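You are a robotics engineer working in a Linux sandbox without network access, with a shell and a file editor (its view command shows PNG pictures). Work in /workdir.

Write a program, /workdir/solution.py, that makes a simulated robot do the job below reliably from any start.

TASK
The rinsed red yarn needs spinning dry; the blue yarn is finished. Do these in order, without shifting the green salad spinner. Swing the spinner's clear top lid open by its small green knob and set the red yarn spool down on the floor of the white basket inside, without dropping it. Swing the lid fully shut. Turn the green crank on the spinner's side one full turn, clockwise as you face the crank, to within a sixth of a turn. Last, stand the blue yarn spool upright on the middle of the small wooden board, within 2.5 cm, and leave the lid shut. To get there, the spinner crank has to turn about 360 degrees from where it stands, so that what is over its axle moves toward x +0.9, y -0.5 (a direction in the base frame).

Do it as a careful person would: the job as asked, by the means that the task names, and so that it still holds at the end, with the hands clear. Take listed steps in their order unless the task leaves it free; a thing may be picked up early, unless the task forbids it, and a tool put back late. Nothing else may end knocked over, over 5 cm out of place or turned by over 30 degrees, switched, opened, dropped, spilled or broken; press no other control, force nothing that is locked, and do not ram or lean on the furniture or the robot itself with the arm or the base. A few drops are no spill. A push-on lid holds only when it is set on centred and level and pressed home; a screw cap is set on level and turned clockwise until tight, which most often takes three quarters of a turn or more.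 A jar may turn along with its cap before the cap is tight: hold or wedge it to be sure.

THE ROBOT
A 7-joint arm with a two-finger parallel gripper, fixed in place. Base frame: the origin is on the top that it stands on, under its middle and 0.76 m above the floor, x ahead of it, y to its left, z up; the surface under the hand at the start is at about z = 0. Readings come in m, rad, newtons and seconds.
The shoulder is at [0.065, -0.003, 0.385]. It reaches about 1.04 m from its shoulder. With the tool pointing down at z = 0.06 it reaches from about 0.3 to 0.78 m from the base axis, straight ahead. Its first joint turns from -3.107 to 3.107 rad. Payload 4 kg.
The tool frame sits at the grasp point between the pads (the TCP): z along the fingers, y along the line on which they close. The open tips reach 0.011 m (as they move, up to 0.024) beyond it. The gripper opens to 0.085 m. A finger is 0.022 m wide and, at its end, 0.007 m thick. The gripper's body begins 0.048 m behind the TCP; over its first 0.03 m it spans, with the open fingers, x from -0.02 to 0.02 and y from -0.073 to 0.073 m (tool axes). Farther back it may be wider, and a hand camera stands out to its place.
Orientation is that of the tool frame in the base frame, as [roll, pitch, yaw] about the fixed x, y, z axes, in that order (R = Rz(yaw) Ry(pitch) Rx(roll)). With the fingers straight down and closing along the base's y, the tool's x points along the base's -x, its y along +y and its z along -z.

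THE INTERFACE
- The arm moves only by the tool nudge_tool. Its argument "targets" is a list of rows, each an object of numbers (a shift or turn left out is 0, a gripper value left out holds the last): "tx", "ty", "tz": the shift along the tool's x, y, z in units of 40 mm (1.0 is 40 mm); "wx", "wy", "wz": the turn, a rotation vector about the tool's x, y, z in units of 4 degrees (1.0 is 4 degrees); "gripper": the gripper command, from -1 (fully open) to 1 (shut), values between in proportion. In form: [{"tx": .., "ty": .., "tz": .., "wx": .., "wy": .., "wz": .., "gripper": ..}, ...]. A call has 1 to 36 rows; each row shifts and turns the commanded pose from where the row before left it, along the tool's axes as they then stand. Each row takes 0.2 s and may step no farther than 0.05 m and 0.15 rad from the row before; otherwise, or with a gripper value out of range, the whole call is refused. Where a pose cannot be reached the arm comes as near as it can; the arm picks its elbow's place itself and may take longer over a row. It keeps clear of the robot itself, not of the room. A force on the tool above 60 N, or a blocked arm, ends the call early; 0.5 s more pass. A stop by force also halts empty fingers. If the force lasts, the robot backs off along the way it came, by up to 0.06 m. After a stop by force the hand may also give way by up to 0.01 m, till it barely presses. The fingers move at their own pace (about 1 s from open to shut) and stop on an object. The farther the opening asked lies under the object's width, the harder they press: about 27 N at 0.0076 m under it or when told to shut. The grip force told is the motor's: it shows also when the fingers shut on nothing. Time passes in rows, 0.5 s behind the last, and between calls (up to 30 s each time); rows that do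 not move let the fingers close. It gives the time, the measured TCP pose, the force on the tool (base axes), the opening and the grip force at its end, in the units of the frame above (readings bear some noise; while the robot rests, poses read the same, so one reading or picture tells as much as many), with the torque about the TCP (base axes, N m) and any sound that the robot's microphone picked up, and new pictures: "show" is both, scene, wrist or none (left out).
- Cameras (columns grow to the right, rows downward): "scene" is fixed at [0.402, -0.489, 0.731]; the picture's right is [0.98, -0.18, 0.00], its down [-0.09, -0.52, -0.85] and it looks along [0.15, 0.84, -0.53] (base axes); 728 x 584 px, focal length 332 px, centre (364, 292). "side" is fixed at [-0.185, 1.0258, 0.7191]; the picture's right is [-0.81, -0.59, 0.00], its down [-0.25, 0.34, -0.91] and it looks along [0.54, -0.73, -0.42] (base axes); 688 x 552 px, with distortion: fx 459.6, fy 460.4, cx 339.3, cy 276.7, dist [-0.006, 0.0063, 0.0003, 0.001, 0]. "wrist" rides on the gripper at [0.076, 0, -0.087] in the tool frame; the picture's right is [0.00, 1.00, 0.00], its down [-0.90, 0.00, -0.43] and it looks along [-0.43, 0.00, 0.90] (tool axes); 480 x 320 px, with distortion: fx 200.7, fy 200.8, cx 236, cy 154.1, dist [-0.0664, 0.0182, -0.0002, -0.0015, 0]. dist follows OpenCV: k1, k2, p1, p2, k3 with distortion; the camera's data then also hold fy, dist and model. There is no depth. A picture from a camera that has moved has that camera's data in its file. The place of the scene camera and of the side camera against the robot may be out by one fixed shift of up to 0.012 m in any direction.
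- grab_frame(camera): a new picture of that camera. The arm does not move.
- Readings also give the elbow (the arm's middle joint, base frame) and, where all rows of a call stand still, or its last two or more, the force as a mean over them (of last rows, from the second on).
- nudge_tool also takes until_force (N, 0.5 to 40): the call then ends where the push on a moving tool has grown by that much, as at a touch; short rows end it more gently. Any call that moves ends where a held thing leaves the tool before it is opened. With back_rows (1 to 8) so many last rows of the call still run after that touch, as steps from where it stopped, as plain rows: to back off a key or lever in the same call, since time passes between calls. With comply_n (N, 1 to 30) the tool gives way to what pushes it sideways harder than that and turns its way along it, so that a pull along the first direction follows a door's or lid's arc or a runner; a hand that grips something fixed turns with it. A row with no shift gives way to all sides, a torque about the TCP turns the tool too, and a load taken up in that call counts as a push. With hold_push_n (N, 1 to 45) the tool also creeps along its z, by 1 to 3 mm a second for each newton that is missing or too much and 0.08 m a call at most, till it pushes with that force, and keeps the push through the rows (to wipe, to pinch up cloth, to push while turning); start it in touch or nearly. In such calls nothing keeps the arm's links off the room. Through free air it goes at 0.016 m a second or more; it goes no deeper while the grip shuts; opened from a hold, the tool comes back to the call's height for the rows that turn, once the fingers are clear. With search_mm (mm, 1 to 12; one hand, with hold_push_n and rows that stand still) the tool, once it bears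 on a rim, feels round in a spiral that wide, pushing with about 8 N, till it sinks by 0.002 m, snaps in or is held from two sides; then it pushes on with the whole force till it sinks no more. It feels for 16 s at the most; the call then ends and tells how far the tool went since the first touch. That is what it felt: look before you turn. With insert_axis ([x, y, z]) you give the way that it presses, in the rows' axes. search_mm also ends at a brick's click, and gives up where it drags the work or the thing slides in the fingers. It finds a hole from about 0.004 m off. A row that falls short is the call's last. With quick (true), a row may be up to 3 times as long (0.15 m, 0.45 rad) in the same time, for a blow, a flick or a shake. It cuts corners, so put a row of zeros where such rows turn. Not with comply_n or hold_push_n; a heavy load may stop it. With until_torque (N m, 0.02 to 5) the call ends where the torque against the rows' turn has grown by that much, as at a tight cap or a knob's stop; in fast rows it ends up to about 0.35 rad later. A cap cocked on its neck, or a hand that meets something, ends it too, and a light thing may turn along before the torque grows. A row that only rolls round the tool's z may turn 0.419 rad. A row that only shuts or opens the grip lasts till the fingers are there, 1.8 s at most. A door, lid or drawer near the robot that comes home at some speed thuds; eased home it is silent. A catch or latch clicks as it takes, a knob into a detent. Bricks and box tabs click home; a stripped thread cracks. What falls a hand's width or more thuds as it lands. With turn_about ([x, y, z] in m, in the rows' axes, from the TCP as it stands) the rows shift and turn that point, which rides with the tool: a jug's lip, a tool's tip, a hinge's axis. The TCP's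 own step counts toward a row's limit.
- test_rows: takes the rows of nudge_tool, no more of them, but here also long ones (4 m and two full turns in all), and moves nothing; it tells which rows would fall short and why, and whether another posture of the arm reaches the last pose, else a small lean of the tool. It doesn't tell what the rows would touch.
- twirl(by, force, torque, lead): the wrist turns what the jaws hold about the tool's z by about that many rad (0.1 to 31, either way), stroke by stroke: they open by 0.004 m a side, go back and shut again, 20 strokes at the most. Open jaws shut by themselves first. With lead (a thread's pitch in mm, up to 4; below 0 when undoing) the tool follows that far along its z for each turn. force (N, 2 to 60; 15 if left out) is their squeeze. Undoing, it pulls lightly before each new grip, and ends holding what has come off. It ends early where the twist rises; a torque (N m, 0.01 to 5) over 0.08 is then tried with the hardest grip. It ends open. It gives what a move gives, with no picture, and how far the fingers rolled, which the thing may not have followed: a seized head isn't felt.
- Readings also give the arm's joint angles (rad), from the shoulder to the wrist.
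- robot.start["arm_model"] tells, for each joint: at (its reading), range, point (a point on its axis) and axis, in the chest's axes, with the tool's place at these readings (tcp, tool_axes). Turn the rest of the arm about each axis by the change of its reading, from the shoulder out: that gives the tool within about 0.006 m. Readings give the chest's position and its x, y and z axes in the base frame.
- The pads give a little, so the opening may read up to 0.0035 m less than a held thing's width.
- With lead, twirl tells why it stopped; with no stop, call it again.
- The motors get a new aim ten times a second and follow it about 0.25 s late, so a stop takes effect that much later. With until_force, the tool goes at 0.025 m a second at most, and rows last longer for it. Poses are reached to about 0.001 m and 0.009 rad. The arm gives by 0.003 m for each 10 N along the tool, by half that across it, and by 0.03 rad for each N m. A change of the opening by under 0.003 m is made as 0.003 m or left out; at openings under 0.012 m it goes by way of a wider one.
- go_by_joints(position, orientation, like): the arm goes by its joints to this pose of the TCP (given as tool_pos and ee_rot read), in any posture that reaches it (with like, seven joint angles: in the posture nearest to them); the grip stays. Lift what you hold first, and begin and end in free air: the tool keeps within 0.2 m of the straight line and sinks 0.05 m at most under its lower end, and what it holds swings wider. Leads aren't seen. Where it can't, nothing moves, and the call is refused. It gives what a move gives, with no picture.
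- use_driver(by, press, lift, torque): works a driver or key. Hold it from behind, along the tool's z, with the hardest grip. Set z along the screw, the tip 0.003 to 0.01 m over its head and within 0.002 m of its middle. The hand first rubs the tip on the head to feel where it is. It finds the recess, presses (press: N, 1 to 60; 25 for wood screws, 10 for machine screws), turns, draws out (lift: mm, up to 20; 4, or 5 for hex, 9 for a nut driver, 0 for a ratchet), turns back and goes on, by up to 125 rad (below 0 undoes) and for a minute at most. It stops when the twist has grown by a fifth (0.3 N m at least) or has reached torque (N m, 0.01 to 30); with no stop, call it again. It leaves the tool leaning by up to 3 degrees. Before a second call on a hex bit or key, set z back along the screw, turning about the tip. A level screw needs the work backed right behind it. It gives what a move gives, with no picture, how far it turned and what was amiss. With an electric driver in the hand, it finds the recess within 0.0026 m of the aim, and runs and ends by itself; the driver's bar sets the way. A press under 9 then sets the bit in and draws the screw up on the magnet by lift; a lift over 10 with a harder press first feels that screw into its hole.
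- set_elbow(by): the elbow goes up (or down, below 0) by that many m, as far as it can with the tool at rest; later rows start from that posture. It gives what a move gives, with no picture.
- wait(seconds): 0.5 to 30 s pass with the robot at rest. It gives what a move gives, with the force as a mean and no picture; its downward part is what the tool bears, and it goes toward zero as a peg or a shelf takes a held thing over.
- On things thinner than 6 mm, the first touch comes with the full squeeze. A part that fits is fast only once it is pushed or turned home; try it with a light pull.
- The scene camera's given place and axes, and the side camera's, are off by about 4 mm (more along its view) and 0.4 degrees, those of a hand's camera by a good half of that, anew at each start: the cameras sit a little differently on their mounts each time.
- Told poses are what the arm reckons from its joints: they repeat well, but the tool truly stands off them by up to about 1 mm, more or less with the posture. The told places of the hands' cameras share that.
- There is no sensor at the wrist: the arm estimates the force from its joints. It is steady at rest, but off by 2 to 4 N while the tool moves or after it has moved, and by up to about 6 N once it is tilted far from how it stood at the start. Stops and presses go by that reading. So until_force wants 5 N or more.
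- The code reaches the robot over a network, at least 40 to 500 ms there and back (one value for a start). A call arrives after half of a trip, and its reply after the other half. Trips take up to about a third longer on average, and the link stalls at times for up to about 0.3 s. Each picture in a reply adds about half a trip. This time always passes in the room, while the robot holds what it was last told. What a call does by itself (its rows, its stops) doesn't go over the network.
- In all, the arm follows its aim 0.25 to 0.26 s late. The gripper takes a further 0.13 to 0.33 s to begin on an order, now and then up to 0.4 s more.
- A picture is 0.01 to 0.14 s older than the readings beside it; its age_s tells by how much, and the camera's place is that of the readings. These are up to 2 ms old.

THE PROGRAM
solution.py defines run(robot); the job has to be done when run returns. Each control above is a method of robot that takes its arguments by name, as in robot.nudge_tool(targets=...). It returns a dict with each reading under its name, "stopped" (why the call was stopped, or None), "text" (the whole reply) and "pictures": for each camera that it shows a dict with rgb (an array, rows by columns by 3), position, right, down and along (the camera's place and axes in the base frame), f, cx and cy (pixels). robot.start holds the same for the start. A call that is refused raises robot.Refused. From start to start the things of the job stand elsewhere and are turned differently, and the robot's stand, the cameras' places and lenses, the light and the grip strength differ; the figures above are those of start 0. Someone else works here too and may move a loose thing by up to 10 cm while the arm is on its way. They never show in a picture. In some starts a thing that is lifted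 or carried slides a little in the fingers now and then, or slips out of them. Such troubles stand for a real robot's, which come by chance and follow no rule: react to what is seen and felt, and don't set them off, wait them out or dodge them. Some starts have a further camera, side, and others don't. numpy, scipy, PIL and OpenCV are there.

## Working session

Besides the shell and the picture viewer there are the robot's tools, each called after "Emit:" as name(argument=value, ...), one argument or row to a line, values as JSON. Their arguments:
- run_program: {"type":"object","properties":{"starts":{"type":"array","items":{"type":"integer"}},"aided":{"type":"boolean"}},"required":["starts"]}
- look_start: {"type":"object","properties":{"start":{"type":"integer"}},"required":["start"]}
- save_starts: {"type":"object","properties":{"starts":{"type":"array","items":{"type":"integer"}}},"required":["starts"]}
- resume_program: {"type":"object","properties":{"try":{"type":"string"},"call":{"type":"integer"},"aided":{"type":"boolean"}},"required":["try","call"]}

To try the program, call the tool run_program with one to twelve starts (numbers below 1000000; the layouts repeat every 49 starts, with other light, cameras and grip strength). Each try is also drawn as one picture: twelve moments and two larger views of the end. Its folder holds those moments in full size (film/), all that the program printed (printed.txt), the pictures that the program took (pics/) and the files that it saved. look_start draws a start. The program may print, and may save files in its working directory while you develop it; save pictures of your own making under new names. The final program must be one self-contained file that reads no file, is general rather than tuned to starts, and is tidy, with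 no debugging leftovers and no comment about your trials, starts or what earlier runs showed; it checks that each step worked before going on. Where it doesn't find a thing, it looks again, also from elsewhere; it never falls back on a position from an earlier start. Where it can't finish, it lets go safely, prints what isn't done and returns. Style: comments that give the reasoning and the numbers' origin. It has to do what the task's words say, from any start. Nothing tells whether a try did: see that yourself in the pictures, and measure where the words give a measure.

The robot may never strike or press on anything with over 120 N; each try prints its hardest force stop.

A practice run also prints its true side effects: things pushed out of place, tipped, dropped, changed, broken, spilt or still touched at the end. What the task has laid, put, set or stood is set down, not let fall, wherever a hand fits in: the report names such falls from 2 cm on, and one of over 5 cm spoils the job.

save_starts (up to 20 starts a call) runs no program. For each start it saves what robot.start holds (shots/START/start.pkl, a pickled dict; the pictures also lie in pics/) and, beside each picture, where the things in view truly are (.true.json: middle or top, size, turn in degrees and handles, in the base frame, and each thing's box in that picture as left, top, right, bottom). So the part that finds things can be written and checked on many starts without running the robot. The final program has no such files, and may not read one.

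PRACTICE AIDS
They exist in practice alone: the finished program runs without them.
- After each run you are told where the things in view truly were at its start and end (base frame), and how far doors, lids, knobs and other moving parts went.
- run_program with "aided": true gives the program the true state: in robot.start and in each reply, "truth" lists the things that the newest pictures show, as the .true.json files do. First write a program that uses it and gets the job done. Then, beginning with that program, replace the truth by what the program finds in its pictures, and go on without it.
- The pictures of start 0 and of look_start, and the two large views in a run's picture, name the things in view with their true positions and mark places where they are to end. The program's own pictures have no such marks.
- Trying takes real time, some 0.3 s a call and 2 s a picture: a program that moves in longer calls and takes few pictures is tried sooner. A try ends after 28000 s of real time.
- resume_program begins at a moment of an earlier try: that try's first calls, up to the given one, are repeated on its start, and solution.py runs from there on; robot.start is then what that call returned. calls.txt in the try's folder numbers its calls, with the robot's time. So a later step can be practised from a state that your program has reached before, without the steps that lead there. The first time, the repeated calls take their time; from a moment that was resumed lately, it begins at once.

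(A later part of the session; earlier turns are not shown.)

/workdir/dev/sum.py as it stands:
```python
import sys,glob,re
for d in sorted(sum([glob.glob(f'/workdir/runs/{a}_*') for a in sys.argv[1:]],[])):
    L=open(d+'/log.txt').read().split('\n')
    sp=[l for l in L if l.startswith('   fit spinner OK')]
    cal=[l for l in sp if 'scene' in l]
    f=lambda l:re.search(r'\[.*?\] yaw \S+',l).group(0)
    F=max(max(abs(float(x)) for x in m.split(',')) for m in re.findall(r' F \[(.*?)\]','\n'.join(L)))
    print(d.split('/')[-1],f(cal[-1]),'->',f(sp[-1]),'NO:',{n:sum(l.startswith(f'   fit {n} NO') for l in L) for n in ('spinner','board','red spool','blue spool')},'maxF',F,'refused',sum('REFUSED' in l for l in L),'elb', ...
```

Emit:
run_program(
  starts=[956985,542588,106039,497698,570637,491490,771953,507076,296724,772682,758798,282850],
)

```text
start 956985: the program ran to its end; ended at 380 s after 199 calls; force stops 0; side effects: none; picture: runs/023_start956985/film.png
truly, at the start (base frame, m): spinner lid middle [0.426, 0.016, 0.246], turned to -0.0 degrees (shut 0.0, open 95.0); yarn spool middle [0.47, 0.331, 0.045], turned 43.0 degrees; spinner basket top [0.424, 0.015, 0.119], turned 125.0 degrees; spinner crank middle [0.323, 0.158, 0.045], turned to -0.0 degrees (shut 0.0, open 360.0); yarn spool middle [0.728, 0.297, 0.045], turned 15.0 degrees; breakfast board middle [0.517, 0.641, 0.006], turned 70.0 degrees; spinner basket middle [0.424, 0.015, 0.146], turned to -0.0 degrees (shut 0.0, open 360.0)
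truly, at the end (base frame, m): spinner lid middle [0.425, 0.015, 0.246], turned to -0.0 degrees (shut 0.0, open 95.0); yarn spool middle [0.426, 0.016, 0.164], turned -71.0 degrees; spinner basket top [0.423, 0.013, 0.119], turned 129.0 degrees; spinner crank middle [0.323, 0.156, 0.045], turned to 360.6 degrees (shut 0.0, open 360.0); yarn spool middle [0.516, 0.643, 0.057], turned 26.0 degrees; breakfast board middle [0.517, 0.641, 0.006], turned 70.0 degrees
truly, parts that move: spinner lid turns from 0 (shut) to 95 (open) degrees: -0 at the start, -0 to 91.7 on the way, -0 at the end; spinner crank turns from 0 (shut) to 360 (open) degrees: -0 at the start, -0.2 to 360.6 on the way, 360.6 at the end; spinner basket turns from 0 (shut) to 360 (open) degrees: -0 at the start, -0 to -0 on the way, -0 at the end; spinner basket turns from 0 (shut) to 360 (open) degrees: -0 at the start, -1.1 to 2163.6 on the way, 2163.6 at the end; spinner basket turns from 0 (shut) to 360 (open) degrees: -0 at the start, -1.1 to -0 on the way, -1.1 at the end; spinner basket turns from 0 (shut) to 360 (open) degrees: -1.1 at the start, -1.1 to -1.1 on the way, -1.1 at the end; spinner basket turns from 0 (shut) to 360 (open) degrees: 676.2 at the start, 675.2 to 1405.7 on the way, 1405.7 at the end; spinner basket turns from 0 (shut) to 360 (open) degrees: 1751.2 at the start, 1751.2 to 2163.6 on the way, 2163.6 at the end
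All done.

start 542588: the program ran to its end; ended at 408 s after 182 calls; force stops 0; side effects: none; picture: runs/023_start542588/film.png
truly, at the start (base frame, m): spinner lid middle [0.44, 0.081, 0.246], turned to -0.0 degrees (shut 0.0, open 95.0); yarn spool middle [0.504, 0.34, 0.045], turned -156.0 degrees; spinner basket top [0.441, 0.083, 0.119], turned -29.0 degrees; spinner crank middle [0.593, -0.002, 0.045], turned to -0.0 degrees (shut 0.0, open 360.0); yarn spool middle [0.805, 0.11, 0.045], turned -25.0 degrees; breakfast board middle [0.695, 0.531, 0.006], turned 106.0 degrees
truly, at the end (base frame, m): spinner lid middle [0.442, 0.081, 0.246], turned to -0.0 degrees (shut 0.0, open 95.0); yarn spool middle [0.441, 0.086, 0.164], turned 44.0 degrees; spinner basket top [0.443, 0.083, 0.119], turned -34.0 degrees; spinner crank middle [0.594, -0.004, 0.045], turned to 359.3 degrees (shut 0.0, open 360.0); yarn spool middle [0.694, 0.533, 0.057], turned -32.0 degrees; breakfast board middle [0.695, 0.531, 0.006], turned 106.0 degrees
truly, parts that move: spinner lid turns from 0 (shut) to 95 (open) degrees: -0 at the start, -0 to 92.5 on the way, -0 at the end; spinner crank turns from 0 (shut) to 360 (open) degrees: -0 at the start, -0.1 to 359.3 on the way, 359.3 at the end; spinner basket turns from 0 (shut) to 360 (open) degrees: -0 at the start, -0 to -0 on the way, 0 at the end; spinner basket turns from 0 (shut) to 360 (open) degrees: -0 at the start, -0.4 to -0 on the way, -0.4 at the end; spinner basket turns from 0 (shut) to 360 (open) degrees: -0.4 at the start, -0.4 to 1066.6 on the way, 1066.6 at the end; spinner basket turns from 0 (shut) to 360 (open) degrees: -0.4 at the start, -0.4 to 2156 on the way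, 2156 at the end; spinner basket turns from 0 (shut) to 360 (open) degrees: -0.7 at the start, -0.7 to -0.7 on the way, -0.7 at the end; spinner basket turns from 0 (shut) to 360 (open) degrees: 367.8 at the start, 366 to 367.8 on the way, 366 at the end
All done.

start 106039: the program ran to its end; ended at 461 s after 213 calls; force stops 0; side effects: none; picture: runs/023_start106039/film.png
truly, at the start (base frame, m): spinner lid middle [0.354, -0.113, 0.246], turned to -0.0 degrees (shut 0.0, open 95.0); yarn spool middle [0.505, 0.184, 0.045], turned 156.0 degrees; spinner basket top [0.351, -0.112, 0.119], turned 84.0 degrees; spinner crank middle [0.369, 0.061, 0.045], turned to -0.0 degrees (shut 0.0, open 360.0); yarn spool middle [0.692, 0.109, 0.045], turned 75.0 degrees; breakfast board middle [0.66, 0.44, 0.006], turned 89.0 degrees; spinner basket middle [0.351, -0.112, 0.146], turned to -0.0 degrees (shut 0.0, open 360.0)
truly, at the end (base frame, m): spinner lid middle [0.357, -0.112, 0.246], turned to -0.0 degrees (shut 0.0, open 95.0); yarn spool middle [0.357, -0.112, 0.164], turned 93.0 degrees; spinner crank middle [0.375, 0.061, 0.045], turned to 361.7 degrees (shut 0.0, open 360.0); yarn spool middle [0.659, 0.442, 0.057], turned -177.0 degrees; breakfast board middle [0.66, 0.44, 0.006], turned 89.0 degrees
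truly, parts that move: spinner lid turns from 0 (shut) to 95 (open) degrees: -0 at the start, -0 to 91.9 on the way, -0 at the end; spinner crank turns from 0 (shut) to 360 (open) degrees: -0 at the start, -0 to 361.7 on the way, 361.7 at the end; spinner basket turns from 0 (shut) to 360 (open) degrees: -0 at the start, -0 to -0 on the way, -0 at the end; spinner basket turns from 0 (shut) to 360 (open) degrees: 0 at the start, 0 to 0 on the way, 0 at the end; spinner basket turns from 0 (shut) to 360 (open) degrees: -0 at the start, -0 to -0 on the way, -0 at the end; spinner basket turns from 0 (shut) to 360 (open) degrees: -0 at the start, -0.1 to -0 on the way, -0.1 at the end; spinner basket turns from 0 (shut) to 360 (open) degrees: 358 at the start, 357.9 to 1085.3 on the way, 1085 at the end; spinner basket turns from 0 (shut) to 360 (open) degrees: 1085 at the start, 1083.9 to 2170.3 on the way, 2170.3 at the end
Trying to stand the blue spool on the board: the blue spool does not stand on the middle of the board.
All done.

start 497698: the program ran to its end; ended at 434 s after 206 calls; force stops 0; side effects: none; picture: runs/023_start497698/film.png
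truly, at the start (base frame, m): spinner lid middle [0.493, 0.268, 0.246], turned to -0.0 degrees (shut 0.0, open 95.0); yarn spool middle [0.745, 0.134, 0.045], turned -81.0 degrees; spinner crank middle [0.329, 0.209, 0.045], turned to -0.0 degrees (shut 0.0, open 360.0); yarn spool middle [0.515, -0.119, 0.045], turned -141.0 degrees; breakfast board middle [0.824, -0.101, 0.006], turned -28.0 degrees
truly, at the end (base frame, m): spinner lid middle [0.493, 0.269, 0.246], turned to -0.0 degrees (shut 0.0, open 95.0); yarn spool middle [0.499, 0.256, 0.164], turned 143.0 degrees; spinner basket top [0.494, 0.266, 0.119], turned -149.0 degrees; spinner crank middle [0.328, 0.212, 0.045], turned to 362.0 degrees (shut 0.0, open 360.0); yarn spool middle [0.825, -0.101, 0.057], turned 123.0 degrees; breakfast board middle [0.824, -0.101, 0.006], turned -28.0 degrees
truly, parts that move: spinner lid turns from 0 (shut) to 95 (open) degrees: -0 at the start, -0 to 92.2 on the way, -0 at the end; spinner crank turns from 0 (shut) to 360 (open) degrees: -0 at the start, -0 to 362.1 on the way, 362 at the end; spinner basket turns from 0 (shut) to 360 (open) degrees: -0 at the start, -0 to 355.3 on the way, 354.3 at the end; spinner basket turns from 0 (shut) to 360 (open) degrees: -0 at the start, -0 to 2172.3 on the way, 2172.2 at the end; spinner basket turns from 0 (shut) to 360 (open) degrees: 694.4 at the start, 686.4 to 2172.2 on the way, 2172.2 at the end
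All done.

start 570637: the program ran to its end; ended at 426 s after 202 calls; force stops 0; side effects: none; picture: runs/023_start570637/film.png
truly, at the start (base frame, m): spinner lid middle [0.317, 0.216, 0.246], turned to -0.0 degrees (shut 0.0, open 95.0); yarn spool middle [0.63, 0.452, 0.045], turned 90.0 degrees; spinner basket top [0.316, 0.213, 0.119], turned 163.0 degrees; spinner crank middle [0.149, 0.265, 0.045], turned to -0.0 degrees (shut 0.0, open 360.0); yarn spool middle [0.675, 0.047, 0.045], turned 61.0 degrees; breakfast board middle [0.72, 0.297, 0.006], turned -132.0 degrees
truly, at the end (base frame, m): spinner lid middle [0.315, 0.218, 0.246], turned to -0.0 degrees (shut 0.0, open 95.0); yarn spool middle [0.304, 0.238, 0.164], turned 131.0 degrees; spinner basket top [0.313, 0.215, 0.119], turned 129.0 degrees; spinner crank middle [0.15, 0.276, 0.045], turned to 355.2 degrees (shut 0.0, open 360.0); yarn spool middle [0.722, 0.3, 0.057], turned 14.0 degrees; breakfast board middle [0.72, 0.297, 0.006], turned -132.0 degrees; spinner basket middle [0.313, 0.215, 0.146], turned to 2130.9 degrees (shut 0.0, open 360.0); salad spinner middle [0.31, 0.214, 0.125], turned 158.0 degrees
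truly, parts that move: spinner lid turns from 0 (shut) to 95 (open) degrees: -0 at the start, -0 to 92.4 on the way, -0 at the end; spinner crank turns from 0 (shut) to 360 (open) degrees: -0 at the start, -0 to 355.8 on the way, 355.2 at the end; spinner basket turns from 0 (shut) to 360 (open) degrees: -0 at the start, -0 to -0 on the way, 0 at the end; spinner basket turns from 0 (shut) to 360 (open) degrees: -0 at the start, -0 to 2.9 on the way, 2.9 at the end; spinner basket turns from 0 (shut) to 360 (open) degrees: 2.3 at the start, 2.3 to 2134.5 on the way, 2134.5 at the end; spinner basket turns from 0 (shut) to 360 (open) degrees: 330 at the start, 330 to 331.8 on the way, 331.8 at the end; spinner basket turns from 0 (shut) to 360 (open) degrees: 654.9 at the start, 654.9 to 661.2 on the way, 661.2 at the end; spinner basket turns from 0 (shut) to 360 (open) degrees: 959 at the start, 958.9 to 959 on the way, 958.9 at the end
All done.

start 491490: the program ran to its end; ended at 366 s after 186 calls; force stops 0; side effects: none; picture: runs/023_start491490/film.png
truly, at the start (base frame, m): spinner lid middle [0.48, 0.06, 0.246], turned to -0.0 degrees (shut 0.0, open 95.0); yarn spool middle [0.747, -0.08, 0.045], turned 58.0 degrees; spinner basket top [0.477, 0.061, 0.119], turned 56.0 degrees; spinner crank middle [0.575, 0.206, 0.045], turned to -0.0 degrees (shut 0.0, open 360.0); yarn spool middle [0.686, -0.168, 0.045], turned 60.0 degrees; breakfast board middle [0.888, 0.013, 0.006], turned 106.0 degrees
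truly, at the end (base frame, m): spinner lid middle [0.481, 0.06, 0.246], turned to -0.0 degrees (shut 0.0, open 95.0); yarn spool middle [0.479, 0.062, 0.164], turned 122.0 degrees; spinner basket top [0.478, 0.062, 0.119], turned 11.0 degrees; spinner crank middle [0.574, 0.208, 0.045], turned to 352.6 degrees (shut 0.0, open 360.0); yarn spool middle [0.887, 0.013, 0.057], turned 23.0 degrees; breakfast board middle [0.888, 0.013, 0.006], turned 106.0 degrees; spinner basket middle [0.478, 0.062, 0.146], turned to 2115.8 degrees (shut 0.0, open 360.0); salad spinner middle [0.478, 0.065, 0.125], turned 55.0 degrees
truly, parts that move: spinner lid turns from 0 (shut) to 95 (open) degrees: -0 at the start, -0 to 91.9 on the way, -0 at the end; spinner crank turns from 0 (shut) to 360 (open) degrees: -0 at the start, -0 to 352.6 on the way, 352.6 at the end; spinner basket turns from 0 (shut) to 360 (open) degrees: -0 at the start, -0 to -0 on the way, 0 at the end; spinner basket turns from 0 (shut) to 360 (open) degrees: 0 at the start, 0 to 1.5 on the way, 1.5 at the end; spinner basket turns from 0 (shut) to 360 (open) degrees: 0 at the start, 0 to 2115.8 on the way, 2115.8 at the end; spinner basket turns from 0 (shut) to 360 (open) degrees: 1.5 at the start, 1.5 to 2.4 on the way, 2.4 at the end; spinner basket turns from 0 (shut) to 360 (open) degrees: 355.9 at the start, 355.9 to 357.7 on the way, 357.3 at the end; spinner basket turns from 0 (shut) to 360 (open) degrees: 708.1 at the start, 708.1 to 1436.1 on the way, 1435.7 at the end
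All done.

start 771953: the program ran to its end; ended at 406 s after 195 calls; force stops 0; side effects: none; picture: runs/023_start771953/film.png
truly, at the start (base frame, m): spinner lid middle [0.443, 0.219, 0.246], turned to -0.0 degrees (shut 0.0, open 95.0); yarn spool middle [0.656, 0.099, 0.045], turned -69.0 degrees; spinner basket top [0.442, 0.221, 0.119], turned 31.0 degrees; spinner crank middle [0.591, 0.312, 0.045], turned to -0.0 degrees (shut 0.0, open 360.0); yarn spool middle [0.464, -0.181, 0.045], turned 124.0 degrees; breakfast board middle [0.735, -0.109, 0.006], turned -29.0 degrees
truly, at the end (base frame, m): spinner lid middle [0.445, 0.216, 0.246], turned to -0.0 degrees (shut 0.0, open 95.0); yarn spool middle [0.446, 0.217, 0.164], turned -106.0 degrees; spinner basket top [0.444, 0.218, 0.119], turned 23.0 degrees; spinner crank middle [0.592, 0.31, 0.045], turned to 358.5 degrees (shut 0.0, open 360.0); yarn spool middle [0.734, -0.106, 0.057], turned -102.0 degrees; breakfast board middle [0.735, -0.109, 0.006], turned -29.0 degrees
truly, parts that move: spinner lid turns from 0 (shut) to 95 (open) degrees: -0 at the start, -0 to 92.6 on the way, -0 at the end; spinner crank turns from 0 (shut) to 360 (open) degrees: -0 at the start, -0 to 358.6 on the way, 358.5 at the end; spinner basket turns from 0 (shut) to 360 (open) degrees: -0 at the start, -0 to -0 on the way, -0 at the end; spinner basket turns from 0 (shut) to 360 (open) degrees: -0.1 at the start, -0.1 to -0.1 on the way, -0.1 at the end; spinner basket turns from 0 (shut) to 360 (open) degrees: -0.1 at the start, -0.1 to 2151.4 on the way, 2151.3 at the end; spinner basket turns from 0 (shut) to 360 (open) degrees: 337.5 at the start, 337.2 to 2151.3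 on the way, 2151.3 at the end; spinner basket turns from 0 (shut) to 360 (open) degrees: 696.3 at the start, 696.3 to 1048.5 on the way, 1048.4 at the end; spinner basket turns from 0 (shut) to 360 (open) degrees: 696.2 at the start, 690.2 to 696.2 on the way, 690.2 at the end
All done.

start 507076: the program ran to its end; ended at 439 s after 202 calls; force stops 0; side effects: none; picture: runs/023_start507076/film.png
truly, at the start (base frame, m): spinner lid middle [0.569, 0.293, 0.246], turned to -0.0 degrees (shut 0.0, open 95.0); yarn spool middle [0.805, 0.128, 0.045], turned -13.0 degrees; spinner basket top [0.569, 0.29, 0.119], turned -175.0 degrees; spinner crank middle [0.395, 0.276, 0.045], turned to -0.0 degrees (shut 0.0, open 360.0); yarn spool middle [0.696, -0.036, 0.045], turned 147.0 degrees; breakfast board middle [0.919, 0.006, 0.006], turned 118.0 degrees
truly, at the end (base frame, m): spinner lid middle [0.568, 0.293, 0.246], turned to -0.0 degrees (shut 0.0, open 95.0); yarn spool middle [0.571, 0.273, 0.164], turned -153.0 degrees; spinner basket top [0.568, 0.29, 0.119], turned 177.0 degrees; spinner crank middle [0.395, 0.273, 0.045], turned to 358.6 degrees (shut 0.0, open 360.0); yarn spool middle [0.92, 0.004, 0.057], turned 83.0 degrees; breakfast board middle [0.919, 0.006, 0.006], turned 118.0 degrees; spinner basket middle [0.568, 0.29, 0.146], turned to 2151.6 degrees (shut 0.0, open 360.0)
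truly, parts that move: spinner lid turns from 0 (shut) to 95 (open) degrees: -0 at the start, -0 to 92.2 on the way, -0 at the end; spinner crank turns from 0 (shut) to 360 (open) degrees: -0 at the start, -0.4 to 358.6 on the way, 358.6 at the end; spinner basket turns from 0 (shut) to 360 (open) degrees: -0 at the start, -0 to -0 on the way, -0 at the end; spinner basket turns from 0 (shut) to 360 (open) degrees: -0 at the start, -1.9 to 2151.6 on the way, 2151.6 at the end; spinner basket turns from 0 (shut) to 360 (open) degrees: 0 at the start, -1.9 to 0 on the way, -1.9 at the end; spinner basket turns from 0 (shut) to 360 (open) degrees: -1.9 at the start, -2.5 to -1.9 on the way, -2.5 at the end; spinner basket turns from 0 (shut) to 360 (open) degrees: 345.8 at the start, 345.8 to 2151.8 on the way, 2151.6 at the end
All done.

start 296724: the program ran to its end; ended at 401 s after 193 calls; force stops 0; side effects: none; picture: runs/023_start296724/film.png
truly, at the start (base frame, m): spinner lid middle [0.337, 0.392, 0.246], turned to -0.0 degrees (shut 0.0, open 95.0); yarn spool middle [0.078, 0.564, 0.045], turned -125.0 degrees; spinner basket top [0.339, 0.394, 0.119], turned -61.0 degrees; spinner crank middle [0.423, 0.241, 0.045], turned to -0.0 degrees (shut 0.0, open 360.0); yarn spool middle [0.443, 0.667, 0.045], turned 25.0 degrees; breakfast board middle [-0.021, 0.784, 0.006], turned -92.0 degrees
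truly, at the end (base frame, m): spinner lid middle [0.336, 0.39, 0.246], turned to -0.0 degrees (shut 0.0, open 95.0); yarn spool middle [0.336, 0.393, 0.164], turned 176.0 degrees; spinner crank middle [0.421, 0.238, 0.045], turned to 361.3 degrees (shut 0.0, open 360.0); yarn spool middle [-0.022, 0.785, 0.057], turned 129.0 degrees; breakfast board middle [-0.021, 0.784, 0.006], turned -92.0 degrees; spinner basket middle [0.338, 0.391, 0.146], turned to 2167.9 degrees (shut 0.0, open 360.0)
truly, parts that move: spinner lid turns from 0 (shut) to 95 (open) degrees: -0 at the start, -0 to 92.8 on the way, -0 at the end; spinner crank turns from 0 (shut) to 360 (open) degrees: -0 at the start, -0.3 to 361.3 on the way, 361.3 at the end; spinner basket turns from 0 (shut) to 360 (open) degrees: -0 at the start, -0 to -0 on the way, -0 at the end; spinner basket turns from 0 (shut) to 360 (open) degrees: -0 at the start, -0 to 2167.9 on the way, 2167.9 at the end; spinner basket turns from 0 (shut) to 360 (open) degrees: -0 at the start, -0 to -0 on the way, -0 at the end; spinner basket turns from 0 (shut) to 360 (open) degrees: -0 at the start, -1.7 to -0 on the way, -1.6 at the end; spinner basket turns from 0 (shut) to 360 (open) degrees: 4.5 at the start, 4.5 to 4.5 on the way, 4.5 at the end; spinner basket turns from 0 (shut) to 360 (open) degrees: 373.1 at the start, 371.6 to 373.1 on the way, 371.6 at the end
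All done.

start 772682: the program ran to its end; ended at 417 s after 208 calls; force stops 0; side effects: none; picture: runs/023_start772682/film.png
truly, at the start (base frame, m): spinner lid middle [0.352, 0.38, 0.246], turned to -0.0 degrees (shut 0.0, open 95.0); yarn spool middle [0.616, 0.24, 0.045], turned -138.0 degrees; spinner basket top [0.353, 0.377, 0.119], turned -161.0 degrees; spinner crank middle [0.188, 0.32, 0.045], turned to -0.0 degrees (shut 0.0, open 360.0); yarn spool middle [0.389, -0.023, 0.045], turned -66.0 degrees; breakfast board middle [0.808, -0.026, 0.006], turned 69.0 degrees
truly, at the end (base frame, m): spinner lid middle [0.352, 0.378, 0.246], turned to -0.0 degrees (shut 0.0, open 95.0); yarn spool middle [0.354, 0.378, 0.164], turned -40.0 degrees; spinner crank middle [0.188, 0.318, 0.045], turned to 360.5 degrees (shut 0.0, open 360.0); yarn spool middle [0.806, -0.026, 0.057], turned 158.0 degrees; breakfast board middle [0.808, -0.026, 0.006], turned 69.0 degrees
truly, parts that move: spinner lid turns from 0 (shut) to 95 (open) degrees: -0 at the start, -0 to 91.8 on the way, -0 at the end; spinner crank turns from 0 (shut) to 360 (open) degrees: -0 at the start, -0 to 360.5 on the way, 360.5 at the end; spinner basket turns from 0 (shut) to 360 (open) degrees: -0 at the start, -0 to -0 on the way, -0 at the end; spinner basket turns from 0 (shut) to 360 (open) degrees: -0 at the start, -0.2 to 2162.8 on the way, 2162.8 at the end; spinner basket turns from 0 (shut) to 360 (open) degrees: -0 at the start, -0 to 2162.8 on the way, 2162.8 at the end; spinner basket turns from 0 (shut) to 360 (open) degrees: -0.2 at the start, -0.2 to 1937.1 on the way, 1937.1 at the end; spinner basket turns from 0 (shut) to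 360 (open) degrees: 361.3 at the start, 361.3 to 361.9 on the way, 361.9 at the end; spinner basket turns from 0 (shut) to 360 (open) degrees: 677.3 at the start, 674.5 to 948.8 on the way, 948.3 at the end
All done.

start 758798: the program ran to its end; ended at 408 s after 188 calls; force stops 0; side effects: none; picture: runs/023_start758798/film.png
truly, at the start (base frame, m): spinner lid middle [0.308, 0.203, 0.246], turned to -0.0 degrees (shut 0.0, open 95.0); yarn spool middle [0.607, 0.091, 0.045], turned 42.0 degrees; spinner basket top [0.306, 0.202, 0.119], turned 106.0 degrees; spinner crank middle [0.258, 0.37, 0.045], turned to -0.0 degrees (shut 0.0, open 360.0); yarn spool middle [0.531, -0.146, 0.045], turned -151.0 degrees; breakfast board middle [0.826, 0.078, 0.006], turned 96.0 degrees
truly, at the end (base frame, m): spinner lid middle [0.309, 0.205, 0.246], turned to -0.0 degrees (shut 0.0, open 95.0); yarn spool middle [0.304, 0.206, 0.164], turned 153.0 degrees; spinner basket top [0.306, 0.204, 0.119], turned 119.0 degrees; spinner crank middle [0.261, 0.372, 0.045], turned to 362.3 degrees (shut 0.0, open 360.0); yarn spool middle [0.811, 0.078, 0.057], turned -63.0 degrees; breakfast board middle [0.826, 0.078, 0.006], turned 96.0 degrees
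truly, parts that move: spinner lid turns from 0 (shut) to 95 (open) degrees: -0 at the start, -0 to 91.8 on the way, -0 at the end; spinner crank turns from 0 (shut) to 360 (open) degrees: -0 at the start, -0 to 362.3 on the way, 362.3 at the end; spinner basket turns from 0 (shut) to 360 (open) degrees: -0 at the start, -0 to -0 on the way, -0 at the end; spinner basket turns from 0 (shut) to 360 (open) degrees: -0 at the start, -0 to 1424.1 on the way, 1423.4 at the end; spinner basket turns from 0 (shut) to 360 (open) degrees: 0 at the start, 0 to 0.7 on the way, 0.7 at the end; spinner basket turns from 0 (shut) to 360 (open) degrees: 339.5 at the start, 337.9 to 339.5 on the way, 337.9 at the end; spinner basket turns from 0 (shut) to 360 (open) degrees: 683.4 at the start, 683.4 to 2173.6 on the way, 2173.6 at the end; spinner basket turns from 0 (shut) to 360 (open) degrees: 1051.4 at the start, 1051.4 to 1051.5 on the way, 1051.5 at the end
All done.

start 282850: the program ran to its end; ended at 382 s after 185 calls; force stops 0; side effects: none; picture: runs/023_start282850/film.png
truly, at the start (base frame, m): spinner lid middle [0.438, 0.101, 0.246], turned to -0.0 degrees (shut 0.0, open 95.0); yarn spool middle [0.503, 0.491, 0.045], turned -91.0 degrees; spinner crank middle [0.588, 0.19, 0.045], turned to -0.0 degrees (shut 0.0, open 360.0); yarn spool middle [0.782, 0.28, 0.045], turned 72.0 degrees; breakfast board middle [0.631, 0.6, 0.006], turned 103.0 degrees
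truly, at the end (base frame, m): spinner lid middle [0.437, 0.103, 0.246], turned to -0.0 degrees (shut 0.0, open 95.0); yarn spool middle [0.435, 0.107, 0.164], turned 3.0 degrees; spinner crank middle [0.587, 0.192, 0.045], turned to 358.2 degrees (shut 0.0, open 360.0); yarn spool middle [0.627, 0.602, 0.057], turned 86.0 degrees; breakfast board middle [0.631, 0.6, 0.006], turned 103.0 degrees
truly, parts that move: spinner lid turns from 0 (shut) to 95 (open) degrees: -0 at the start, -0 to 93.1 on the way, -0 at the end; spinner crank turns from 0 (shut) to 360 (open) degrees: -0 at the start, -0 to 358.2 on the way, 358.2 at the end; spinner basket turns from 0 (shut) to 360 (open) degrees: -0 at the start, -0 to -0 on the way, -0 at the end; spinner basket turns from 0 (shut) to 360 (open) degrees: -0 at the start, -0 to 2149.3 on the way, 2149.3 at the end; spinner basket turns from 0 (shut) to 360 (open) degrees: 0 at the start, 0 to 0.4 on the way, 0.4 at the end; spinner basket turns from 0 (shut) to 360 (open) degrees: 1443.5 at the start, 1443.5 to 1447.2 on the way, 1447.2 at the end
All done.
```

```bash
cd /workdir && python dev/sum.py 023 | cut -c1-230; echo; grep -n "stand_blue" runs/023_start758798/log.txt | head -1; awk '/stand_blue/{f=1} f' runs/023_start758798/log.txt | cut -c1-190
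```

```text
023_start106039 [ 0.3543 -0.1131 -0.0009] yaw 83.5 -> [ 0.3573 -0.1124 -0.0009] yaw 83.0 NO: {'spinner': 0, 'board': 0, 'red spool': 0, 'blue spool': 3} maxF 12.8 refused 0 elb 0.013 lookouts 0 cpu 63.2
023_start282850 [ 0.4361  0.1028 -0.0006] yaw 29.7 -> [ 0.4359  0.1041 -0.0006] yaw 29.5 NO: {'spinner': 0, 'board': 0, 'red spool': 0, 'blue spool': 0} maxF 7.4 refused 0 elb 0.013 lookouts 0 cpu 54.2
023_start296724 [ 0.3378  0.393  -0.0007] yaw -61.4 -> [ 0.3375  0.3906 -0.0007] yaw -61.5 NO: {'spinner': 0, 'board': 0, 'red spool': 0, 'blue spool': 0} maxF 5.9 refused 0 elb 0.009 lookouts 0 cpu 56.4
023_start491490 [ 0.479   0.0619 -0.0006] yaw 55.6 -> [ 0.4799  0.0621 -0.0006] yaw 54.4 NO: {'spinner': 0, 'board': 0, 'red spool': 0, 'blue spool': 0} maxF 4.8 refused 0 elb 0.008 lookouts 0 cpu 54.1
023_start497698 [ 0.4928  0.2656 -0.0003] yaw -161.3 -> [ 0.493   0.2663 -0.0003] yaw -161.2 NO: {'spinner': 0, 'board': 0, 'red spool': 0, 'blue spool': 0} maxF 6.4 refused 1 elb 0.008 lookouts 0 cpu 57.1
023_start507076 [ 0.5676  0.2896 -0.0006] yaw -175.4 -> [ 0.5666  0.2889 -0.0006] yaw -174.8 NO: {'spinner': 0, 'board': 0, 'red spool': 0, 'blue spool': 0} maxF 9.3 refused 2 elb 0.017 lookouts 0 cpu 55.5
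023_start542588 [0.4409 0.083  0.    ] yaw -29.4 -> [0.443  0.0831 0.    ] yaw -31.1 NO: {'spinner': 0, 'board': 0, 'red spool': 0, 'blue spool': 0} maxF 7.2 refused 1 elb 0.008 lookouts 0 cpu 55.4
023_start570637 [ 0.3147  0.2135 -0.    ] yaw 163.1 -> [ 0.3126  0.2155 -0.    ] yaw 158.5 NO: {'spinner': 1, 'board': 0, 'red spool': 0, 'blue spool': 0} maxF 8.2 refused 0 elb 0.019 lookouts 0 cpu 80.1
023_start758798 [ 0.3048  0.2031 -0.0006] yaw 106.1 -> [ 0.3057  0.2048 -0.0006] yaw 105.8 NO: {'spinner': 0, 'board': 0, 'red spool': 0, 'blue spool': 0} maxF 10.7 refused 0 elb 0.012 lookouts 0 cpu 56.7
023_start771953 [ 0.4431  0.22   -0.0004] yaw 31.5 -> [ 0.4447  0.2172 -0.0004] yaw 31.3 NO: {'spinner': 0, 'board': 0, 'red spool': 0, 'blue spool': 0} maxF 6.1 refused 0 elb 0.009 lookouts 0 cpu 54.2
023_start772682 [ 0.3535  0.3769 -0.0006] yaw -161.0 -> [ 0.3534  0.3752 -0.0006] yaw -160.7 NO: {'spinner': 0, 'board': 0, 'red spool': 0, 'blue spool': 0} maxF 6.9 refused 0 elb 0.008 lookouts 0 cpu 54.7
023_start956985 [ 0.4254  0.0147 -0.0001] yaw 125.2 -> [ 0.4248  0.0131 -0.0001] yaw 125.2 NO: {'spinner': 0, 'board': 0, 'red spool': 0, 'blue spool': 0} maxF 7.8 refused 0 elb 0.012 lookouts 0 cpu 57.6

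164:161 stand_blue/fetch/inspect/close_by/viewpoints/travel go_by 0 t 356.4 [0.4006, 0.4487, 0.1525] F [0.8, -1.6, -1.9] op 0.0363 0.0 q [1.161, 0.904, 0.0, 1.415, 0.564, 0.951, -0.258] elb 0.002  
161 stand_blue/fetch/inspect/close_by/viewpoints/travel go_by 0 t 356.4 [0.4006, 0.4487, 0.1525] F [0.8, -1.6, -1.9] op 0.0363 0.0 q [1.161, 0.904, 0.0, 1.415, 0.564, 0.951, -0.258] elb 0.00
162 stand_blue/fetch/inspect/close_by/viewpoints/travel go_by 0 t 358.4 [0.5455, 0.4337, 0.2531] F [-1.1, -2.4, -0.7] op 0.0363 0.0 q [1.026, 0.902, 0.14, 1.075, 0.447, 1.148, -0.34] elb 0.0
163 stand_blue/fetch/inspect/close_by/viewpoints/travel go_by 0 t 361.0 [0.6071, 0.1904, 0.2269] F [1.4, -1.2, -1.5] op 0.0363 0.1 q [0.654, 0.89, 0.12, 1.199, 0.445, 1.227, -0.436] elb 0.00
164 stand_blue/fetch/inspect/close_by/viewpoints/travel go_by 0 t 362.9 [0.563, -0.0342, 0.2152] F [0.5, 0.4, -0.8] op 0.0363 0.0 q [0.281, 0.864, 0.098, 1.346, 0.454, 1.288, -0.536] elb 0.0
   fit spinner OK 3 [ 0.3055  0.2047 -0.0006] yaw 105.7 tilt 0 d 0.6 lid -0.2 crank 361.8 bo 65/69 hi 27/28 ge 19/43 kn 29/30 ha 46/48 
   fit board OK 3 [ 0.8133  0.0739 -0.0006] yaw 6.5 tilt 0 d 2.5  bo 121/146 
   fit blue spool OK 3 [ 0.5296 -0.1463  0.0444] yaw 128.9 tilt 0 d 2.9  to 81/81 fo 24/24 ya 57/74 
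168 stand_blue/fetch/pick nudge 1 t 367.7 [0.5629, -0.0347, 0.2155] F [0.2, 1.3, -0.7] op 0.0852 0.1 q [0.279, 0.866, 0.098, 1.339, 0.452, 1.297, -0.532] elb 0.000  
169 stand_blue/fetch/pick/approach/travel go_by 0 t 373.9 [0.5431, -0.1143, 0.1672] F [0.0, -1.9, -0.2] op 0.0852 0.1 q [0.0, 0.796, 0.061, 1.552, 0.346, 0.949, 0.99] elb 0.003  
   fit spinner OK 3 [ 0.3057  0.2047 -0.0006] yaw 105.7 tilt 0 d 0.2 lid -0.1 crank 361.8 bo 57/58 hi 24/26 ge 20/43 kn 29/30 ha 46/48 
   fit board OK 3 [ 0.8131  0.0735 -0.0006] yaw 6.6 tilt 0 d 3.0  bo 121/146 
   fit blue spool OK 3 [ 0.5299 -0.147   0.0444] yaw 128.9 tilt 0 d 0.8  to 95/96 fo 30/30 ya 69/84 
173 stand_blue/fetch/pick nudge 12 t 380.9 [0.5305, -0.1462, 0.0732] F [1.9, 1.7, 1.6] op 0.0852 0.0 q [-0.044, 0.953, 0.091, 1.616, 0.394, 0.719, 0.958] elb 0.001  
174 stand_blue/fetch/pick nudge 1 t 383.0 [0.5305, -0.1462, 0.0729] F [2.0, 1.7, 1.6] op 0.0588 37.5 q [-0.044, 0.955, 0.091, 1.616, 0.394, 0.719, 0.958] elb 0.000  
175 stand_blue/fetch/pick nudge 7 t 385.2 [0.5301, -0.146, 0.1536] F [0.0, 0.9, -1.9] op 0.0588 37.6 q [-0.061, 0.799, 0.063, 1.606, 0.374, 0.876, 1.014] elb 0.001  
176 stand_blue/put/approach/travel go_by 0 t 388.6 [0.6931, -0.0489, 0.1518] F [0.1, -0.7, -1.7] op 0.0588 37.9 q [0.038, 0.958, -0.026, 1.215, 0.374, 0.913, 1.676] elb 0.002  
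177 stand_blue/put/approach/travel go_by 0 t 391.5 [0.8137, 0.0766, 0.1646] F [0.6, 0.4, -1.4] op 0.0588 37.5 q [0.141, 1.119, -0.11, 0.826, 0.365, 0.944, 2.344] elb 0.003  
   fit blue spool OK 3 [0.8158 0.0768 0.1375] yaw -25.4 tilt 1 d 2.0  to 58/87 fo 7/9 ya 74/93 
   fit spinner OK 3 [ 0.3058  0.2047 -0.0006] yaw 105.8 tilt 0 d 0.1 lid -0.1 crank 361.8 bo 41/42 hi 18/20 ge 19/43 kn 29/30 ha 46/48 
   fit board OK 3 [ 0.8127  0.0775 -0.0006] yaw 6.3 tilt 0 d 2.5  bo 135/180 
181 stand_blue/put nudge 7 t 396.9 [0.81, 0.0765, 0.1081] F [0.6, -0.2, -1.3] op 0.0588 37.0 q [0.154, 1.171, -0.086, 0.904, 0.398, 0.805, 2.292] elb 0.001  
182 stand_blue/put nudge 19 t 401.1 [0.8111, 0.0773, 0.0848] F [0.6, -0.6, 0.9] op 0.0588 37.0 q [0.159, 1.211, -0.077, 0.895, 0.405, 0.775, 2.269] elb 0.000 stopped in row 17: the force on 
183 stand_blue/put/release nudge 1 t 402.6 [0.8103, 0.0773, 0.0845] F [0.4, -1.0, 0.5] op 0.0852 0.0 q [0.159, 1.21, -0.077, 0.899, 0.405, 0.773, 2.267] elb 0.000  
184 stand_blue/put nudge 7 t 404.8 [0.7781, 0.0921, 0.1784] F [1.1, -0.8, -0.1] op 0.0852 0.1 q [0.178, 1.005, -0.094, 1.044, 0.408, 0.84, 2.243] elb 0.002  
185 stand_blue/inspect/close_by/viewpoints/travel go_by 0 t 406.8 [0.7471, 0.1246, 0.2449] F [-0.3, -0.4, -1.5] op 0.0852 0.1 q [0.295, 0.89, -0.093, 1.098, 0.543, 0.962, 1.934] elb 0.001  
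   fit spinner OK 3 [ 0.3057  0.2048 -0.0006] yaw 105.8 tilt 0 d 0.2 lid -0.1 crank 361.8 bo 57/58 hi 15/16 ge 19/43 kn 18/19 ha 46/48 
   fit board OK 3 [ 0.8245  0.0767 -0.0006] yaw 6.3 tilt 0 d 11.8  bo 171/192 
   fit blue spool OK 3 [0.8122 0.0781 0.0564] yaw -25.4 tilt 0 d 1.8  to 79/91 fo 0/0 ya 53/87 
cpu 56.758415101
```

```bash
cd /workdir && awk '/stand_blue/{f=1} f' runs/023_start106039/log.txt | cut -c1-190
```

```text
163 stand_blue/fetch/inspect/close_by/viewpoints/travel go_by 0 t 365.5 [0.4756, 0.1605, 0.1142] F [0.5, 0.4, 2.1] op 0.0363 0.0 q [1.011, 0.944, 0.382, 1.756, 0.435, 0.764, -0.084] elb 0.00
164 stand_blue/fetch/inspect/close_by/viewpoints/travel go_by 0 t 368.4 [0.5925, 0.1968, 0.1974] F [0.9, -1.6, 0.5] op 0.0363 0.1 q [0.857, 0.836, 0.223, 1.611, 0.808, 0.819, -0.754] elb 0.0
   fit spinner OK 3 [ 0.3573 -0.1124 -0.0009] yaw 82.9 tilt 0 d 0.2 lid 0.4 crank 360.7 bo 67/85 hi 42/48 ge 6/18 kn 19/24 ha 37/40 
   fit board OK 3 [ 0.6793  0.4351 -0.0009] yaw 179.0 tilt 0 d 10.9  bo 151/151 
   fit blue spool OK 3 [0.6917 0.107  0.0441] yaw -168.3 tilt 0 d 4.5  to 52/58 fo 17/22 ya 43/63 
168 stand_blue/fetch/pick nudge 1 t 372.5 [0.5926, 0.1967, 0.1974] F [0.9, -1.6, 0.4] op 0.0852 0.2 q [0.857, 0.836, 0.223, 1.611, 0.808, 0.819, -0.754] elb 0.000  
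169 stand_blue/fetch/pick/approach/travel go_by 0 t 377.0 [0.6822, 0.1297, 0.169] F [1.0, 1.2, 2.7] op 0.0852 0.1 q [0.326, 0.977, 0.012, 1.091, 0.267, 1.068, -1.63] elb 0.008  
   fit spinner OK 3 [ 0.3572 -0.1121 -0.0009] yaw 83.0 tilt 0 d 0.3 lid 0.4 crank 358.7 bo 63/73 hi 42/48 ge 6/19 kn 22/27 ha 67/83 
   fit board OK 3 [ 0.6811  0.4404 -0.0009] yaw 179.2 tilt 0 d 6.7  bo 161/169 
   fit blue spool OK 3 [0.6922 0.1072 0.0441] yaw -168.3 tilt 0 d 0.6  to 88/106 fo 5/6 ya 29/41 
173 stand_blue/fetch/pick nudge 12 t 384.4 [0.6917, 0.1076, 0.0723] F [0.6, 0.3, 1.3] op 0.0852 0.1 q [0.288, 1.131, 0.01, 1.093, 0.297, 0.92, -1.646] elb 0.003  
174 stand_blue/fetch/pick nudge 1 t 386.7 [0.6914, 0.1074, 0.072] F [0.8, 0.2, 1.3] op 0.0588 20.3 q [0.288, 1.131, 0.01, 1.093, 0.297, 0.918, -1.646] elb 0.000  
175 stand_blue/fetch/pick nudge 7 t 389.1 [0.6914, 0.1085, 0.1519] F [1.8, -0.5, 1.1] op 0.0588 21.1 q [0.286, 1.009, 0.007, 1.082, 0.276, 1.042, -1.602] elb 0.002  
176 stand_blue/put/approach/travel go_by 0 t 395.0 [0.6758, 0.4443, 0.164] F [1.6, -0.8, 1.5] op 0.0588 20.5 q [0.606, 1.157, -0.091, 0.709, 0.124, 1.038, -0.148] elb 0.004  
   fit blue spool OK 3 [0.6766 0.4456 0.1349] yaw -149.3 tilt 0 d 1.5  to 57/63 fo 6/8 ya 50/58 
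   fit spinner OK 3 [ 0.3572 -0.1125 -0.0009] yaw 82.9 tilt 0 d 0.4 lid 0.3 crank 360.6 bo 61/66 hi 42/48 ge 6/18 kn 22/27 ha 37/40 
   fit board OK 3 [ 0.6787  0.4415 -0.0009] yaw 178.6 tilt 0 d 4.5  bo 160/184 
180 stand_blue/put nudge 7 t 401.4 [0.6791, 0.4411, 0.1109] F [0.7, 0.0, 1.1] op 0.0588 20.9 q [0.597, 1.222, -0.089, 0.74, 0.12, 0.941, -0.152] elb 0.003  
181 stand_blue/put nudge 19 t 405.8 [0.6778, 0.4411, 0.0845] F [1.8, 0.6, 2.5] op 0.0588 20.5 q [0.599, 1.251, -0.084, 0.761, 0.124, 0.887, -0.152] elb 0.000 stopped in row 18: the force on 
182 stand_blue/put/release nudge 1 t 407.4 [0.678, 0.4402, 0.0841] F [2.1, 0.0, 2.5] op 0.0852 0.0 q [0.597, 1.251, -0.086, 0.763, 0.124, 0.885, -0.15] elb 0.000  
183 stand_blue/put nudge 7 t 410.4 [0.657, 0.4271, 0.1805] F [0.4, 0.2, 1.5] op 0.0852 0.1 q [0.593, 1.054, -0.091, 0.887, 0.12, 0.958, -0.155] elb 0.000  
184 stand_blue/inspect/close_by/viewpoints/travel go_by 0 t 412.9 [0.6527, 0.3651, 0.1792] F [0.4, 0.2, 1.1] op 0.0852 0.1 q [0.351, 1.026, -0.141, 0.998, -0.244, 0.972, 0.002] elb 0.004  
185 stand_blue/inspect/close_by/viewpoints/travel go_by 0 t 415.1 [0.6729, 0.3146, 0.2163] F [0.6, -0.2, 1.5] op 0.0852 0.0 q [0.113, 1.002, -0.178, 1.101, -0.621, 0.991, 0.164] elb 0.008  
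   fit spinner OK 3 [ 0.3572 -0.1124 -0.0009] yaw 83.0 tilt 0 d 0.1 lid 0.3 crank 360.9 bo 60/66 hi 42/48 ge 6/18 kn 22/27 ha 37/40 
   fit board OK 3 [ 0.6634  0.4399 -0.0009] yaw 177.9 tilt 0 d 15.4  bo 188/196 
   fit blue spool OK 3 [0.6796 0.4438 0.0561] yaw -149.5 tilt 0 d 1.5  to 86/91 fo 0/0 ya 59/76 
189 stand_blue/fetch/inspect/close_by/viewpoints/travel go_by 0 t 419.1 [0.6699, 0.3207, 0.2201] F [1.2, -0.8, 1.6] op 0.0852 0.1 q [0.155, 0.97, -0.131, 1.131, -0.644, 0.965, -0.007] elb 0.
   fit spinner OK 3 [ 0.3572 -0.1125 -0.0009] yaw 82.9 tilt 0 d 0.1 lid 0.3 crank 360.8 bo 61/66 hi 42/48 ge 6/18 kn 22/27 ha 37/40 
   fit board OK 3 [ 0.6637  0.4397 -0.0009] yaw 178.3 tilt 0 d 0.4  bo 188/197 
   fit blue spool OK 3 [0.6794 0.4438 0.0561] yaw -149.5 tilt 0 d 0.2  to 86/92 fo 0/0 ya 60/79 
193 stand_blue/fetch/pick/approach/travel go_by 0 t 424.1 [0.6605, 0.3657, 0.1905] F [0.8, -0.4, 1.1] op 0.0852 0.0 q [0.297, 1.025, -0.176, 1.007, -0.316, 0.956, 0.316] elb 0.002  
194 stand_blue/fetch/pick/approach/travel go_by 0 t 426.2 [0.6668, 0.4154, 0.1779] F [2.2, -1.1, 2.2] op 0.0852 0.0 q [0.436, 1.072, -0.234, 0.897, 0.026, 0.932, 0.634] elb 0.000  
   fit spinner OK 3 [ 0.3573 -0.1124 -0.0009] yaw 83.0 tilt 0 d 0.1 lid 0.3 crank 361.0 bo 61/66 hi 42/48 ge 6/18 kn 22/27 ha 37/40 
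   fit board OK 3 [ 0.6613  0.4416 -0.0009] yaw 178.3 tilt 0 d 3.1  bo 198/208 
   fit blue spool OK 3 [0.6834 0.4398 0.0561] yaw -149.5 tilt 0 d 5.6  to 52/59 fo 0/0 ya 37/51 
198 stand_blue/fetch/pick nudge 11 t 433.5 [0.679, 0.4424, 0.0829] F [0.8, -0.8, 2.2] op 0.0852 0.1 q [0.478, 1.272, -0.22, 0.756, 0.031, 0.876, 0.634] elb 0.002  
199 stand_blue/fetch/pick nudge 1 t 435.8 [0.6789, 0.4424, 0.0832] F [0.7, -0.7, 2.4] op 0.0588 20.5 q [0.476, 1.272, -0.222, 0.756, 0.031, 0.878, 0.634] elb 0.000  
200 stand_blue/fetch/pick nudge 7 t 438.1 [0.6797, 0.4427, 0.1629] F [0.6, -0.5, 0.0] op 0.0588 21.0 q [0.478, 1.162, -0.223, 0.74, 0.031, 0.991, 0.613] elb 0.001  
201 stand_blue/put/approach/travel go_by 0 t 440.2 [0.6608, 0.4405, 0.1626] F [1.6, -0.3, 1.1] op 0.0588 21.5 q [0.489, 1.14, -0.159, 0.78, -0.087, 1.012, 0.838] elb 0.002  
   fit blue spool OK 3 [0.6613 0.4395 0.1334] yaw -103.3 tilt 1 d 3.0  to 64/70 fo 5/6 ya 59/71 
   fit spinner OK 3 [ 0.3572 -0.1124 -0.0009] yaw 82.9 tilt 0 d 0.0 lid 0.3 crank 361.0 bo 61/66 hi 42/48 ge 7/18 kn 22/27 ha 37/40 
   fit board OK 3 [ 0.6606  0.4418 -0.0009] yaw 178.3 tilt 0 d 0.7  bo 171/184 
205 stand_blue/put nudge 7 t 445.7 [0.6605, 0.442, 0.1098] F [0.3, 0.0, 1.6] op 0.0588 20.3 q [0.476, 1.206, -0.178, 0.815, -0.091, 0.909, 0.874] elb 0.003  
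206 stand_blue/put nudge 19 t 450.5 [0.6605, 0.4431, 0.0831] F [0.5, -0.2, 2.7] op 0.0591 20.1 q [0.478, 1.248, -0.178, 0.812, -0.091, 0.871, 0.873] elb 0.000 stopped in row 19: the force on
207 stand_blue/put/release nudge 1 t 452.2 [0.6605, 0.4431, 0.0831] F [0.6, -0.1, 1.8] op 0.0849 0.2 q [0.478, 1.246, -0.178, 0.813, -0.091, 0.869, 0.873] elb 0.000  
208 stand_blue/put nudge 7 t 454.4 [0.6528, 0.412, 0.1779] F [1.3, 0.1, 0.7] op 0.0849 0.0 q [0.429, 1.059, -0.194, 0.923, -0.087, 0.953, 0.874] elb 0.002  
209 stand_blue/inspect/close_by/viewpoints/travel go_by 0 t 456.6 [0.6429, 0.3547, 0.1808] F [-0.2, 0.2, 1.2] op 0.0849 0.0 q [0.264, 1.025, -0.157, 1.065, -0.424, 0.974, 0.721] elb 0.005  
210 stand_blue/inspect/close_by/viewpoints/travel go_by 0 t 458.9 [0.6582, 0.3029, 0.2066] F [1.0, 1.4, 1.4] op 0.0849 0.0 q [0.12, 0.991, -0.07, 1.194, -0.82, 1.018, 0.597] elb 0.003  
   fit spinner OK 3 [ 0.3573 -0.1124 -0.0009] yaw 83.0 tilt 0 d 0.0 lid 0.3 crank 361.1 bo 59/65 hi 42/48 ge 5/18 kn 22/27 ha 37/40 
   fit board OK 3 [ 0.6636  0.4396 -0.0009] yaw 178.0 tilt 0 d 3.7  bo 183/194 
   fit blue spool OK 3 [0.6631 0.4439 0.0561] yaw -103.2 tilt 0 d 2.6  to 80/90 fo 0/0 ya 62/81 
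cpu 63.244623812
```

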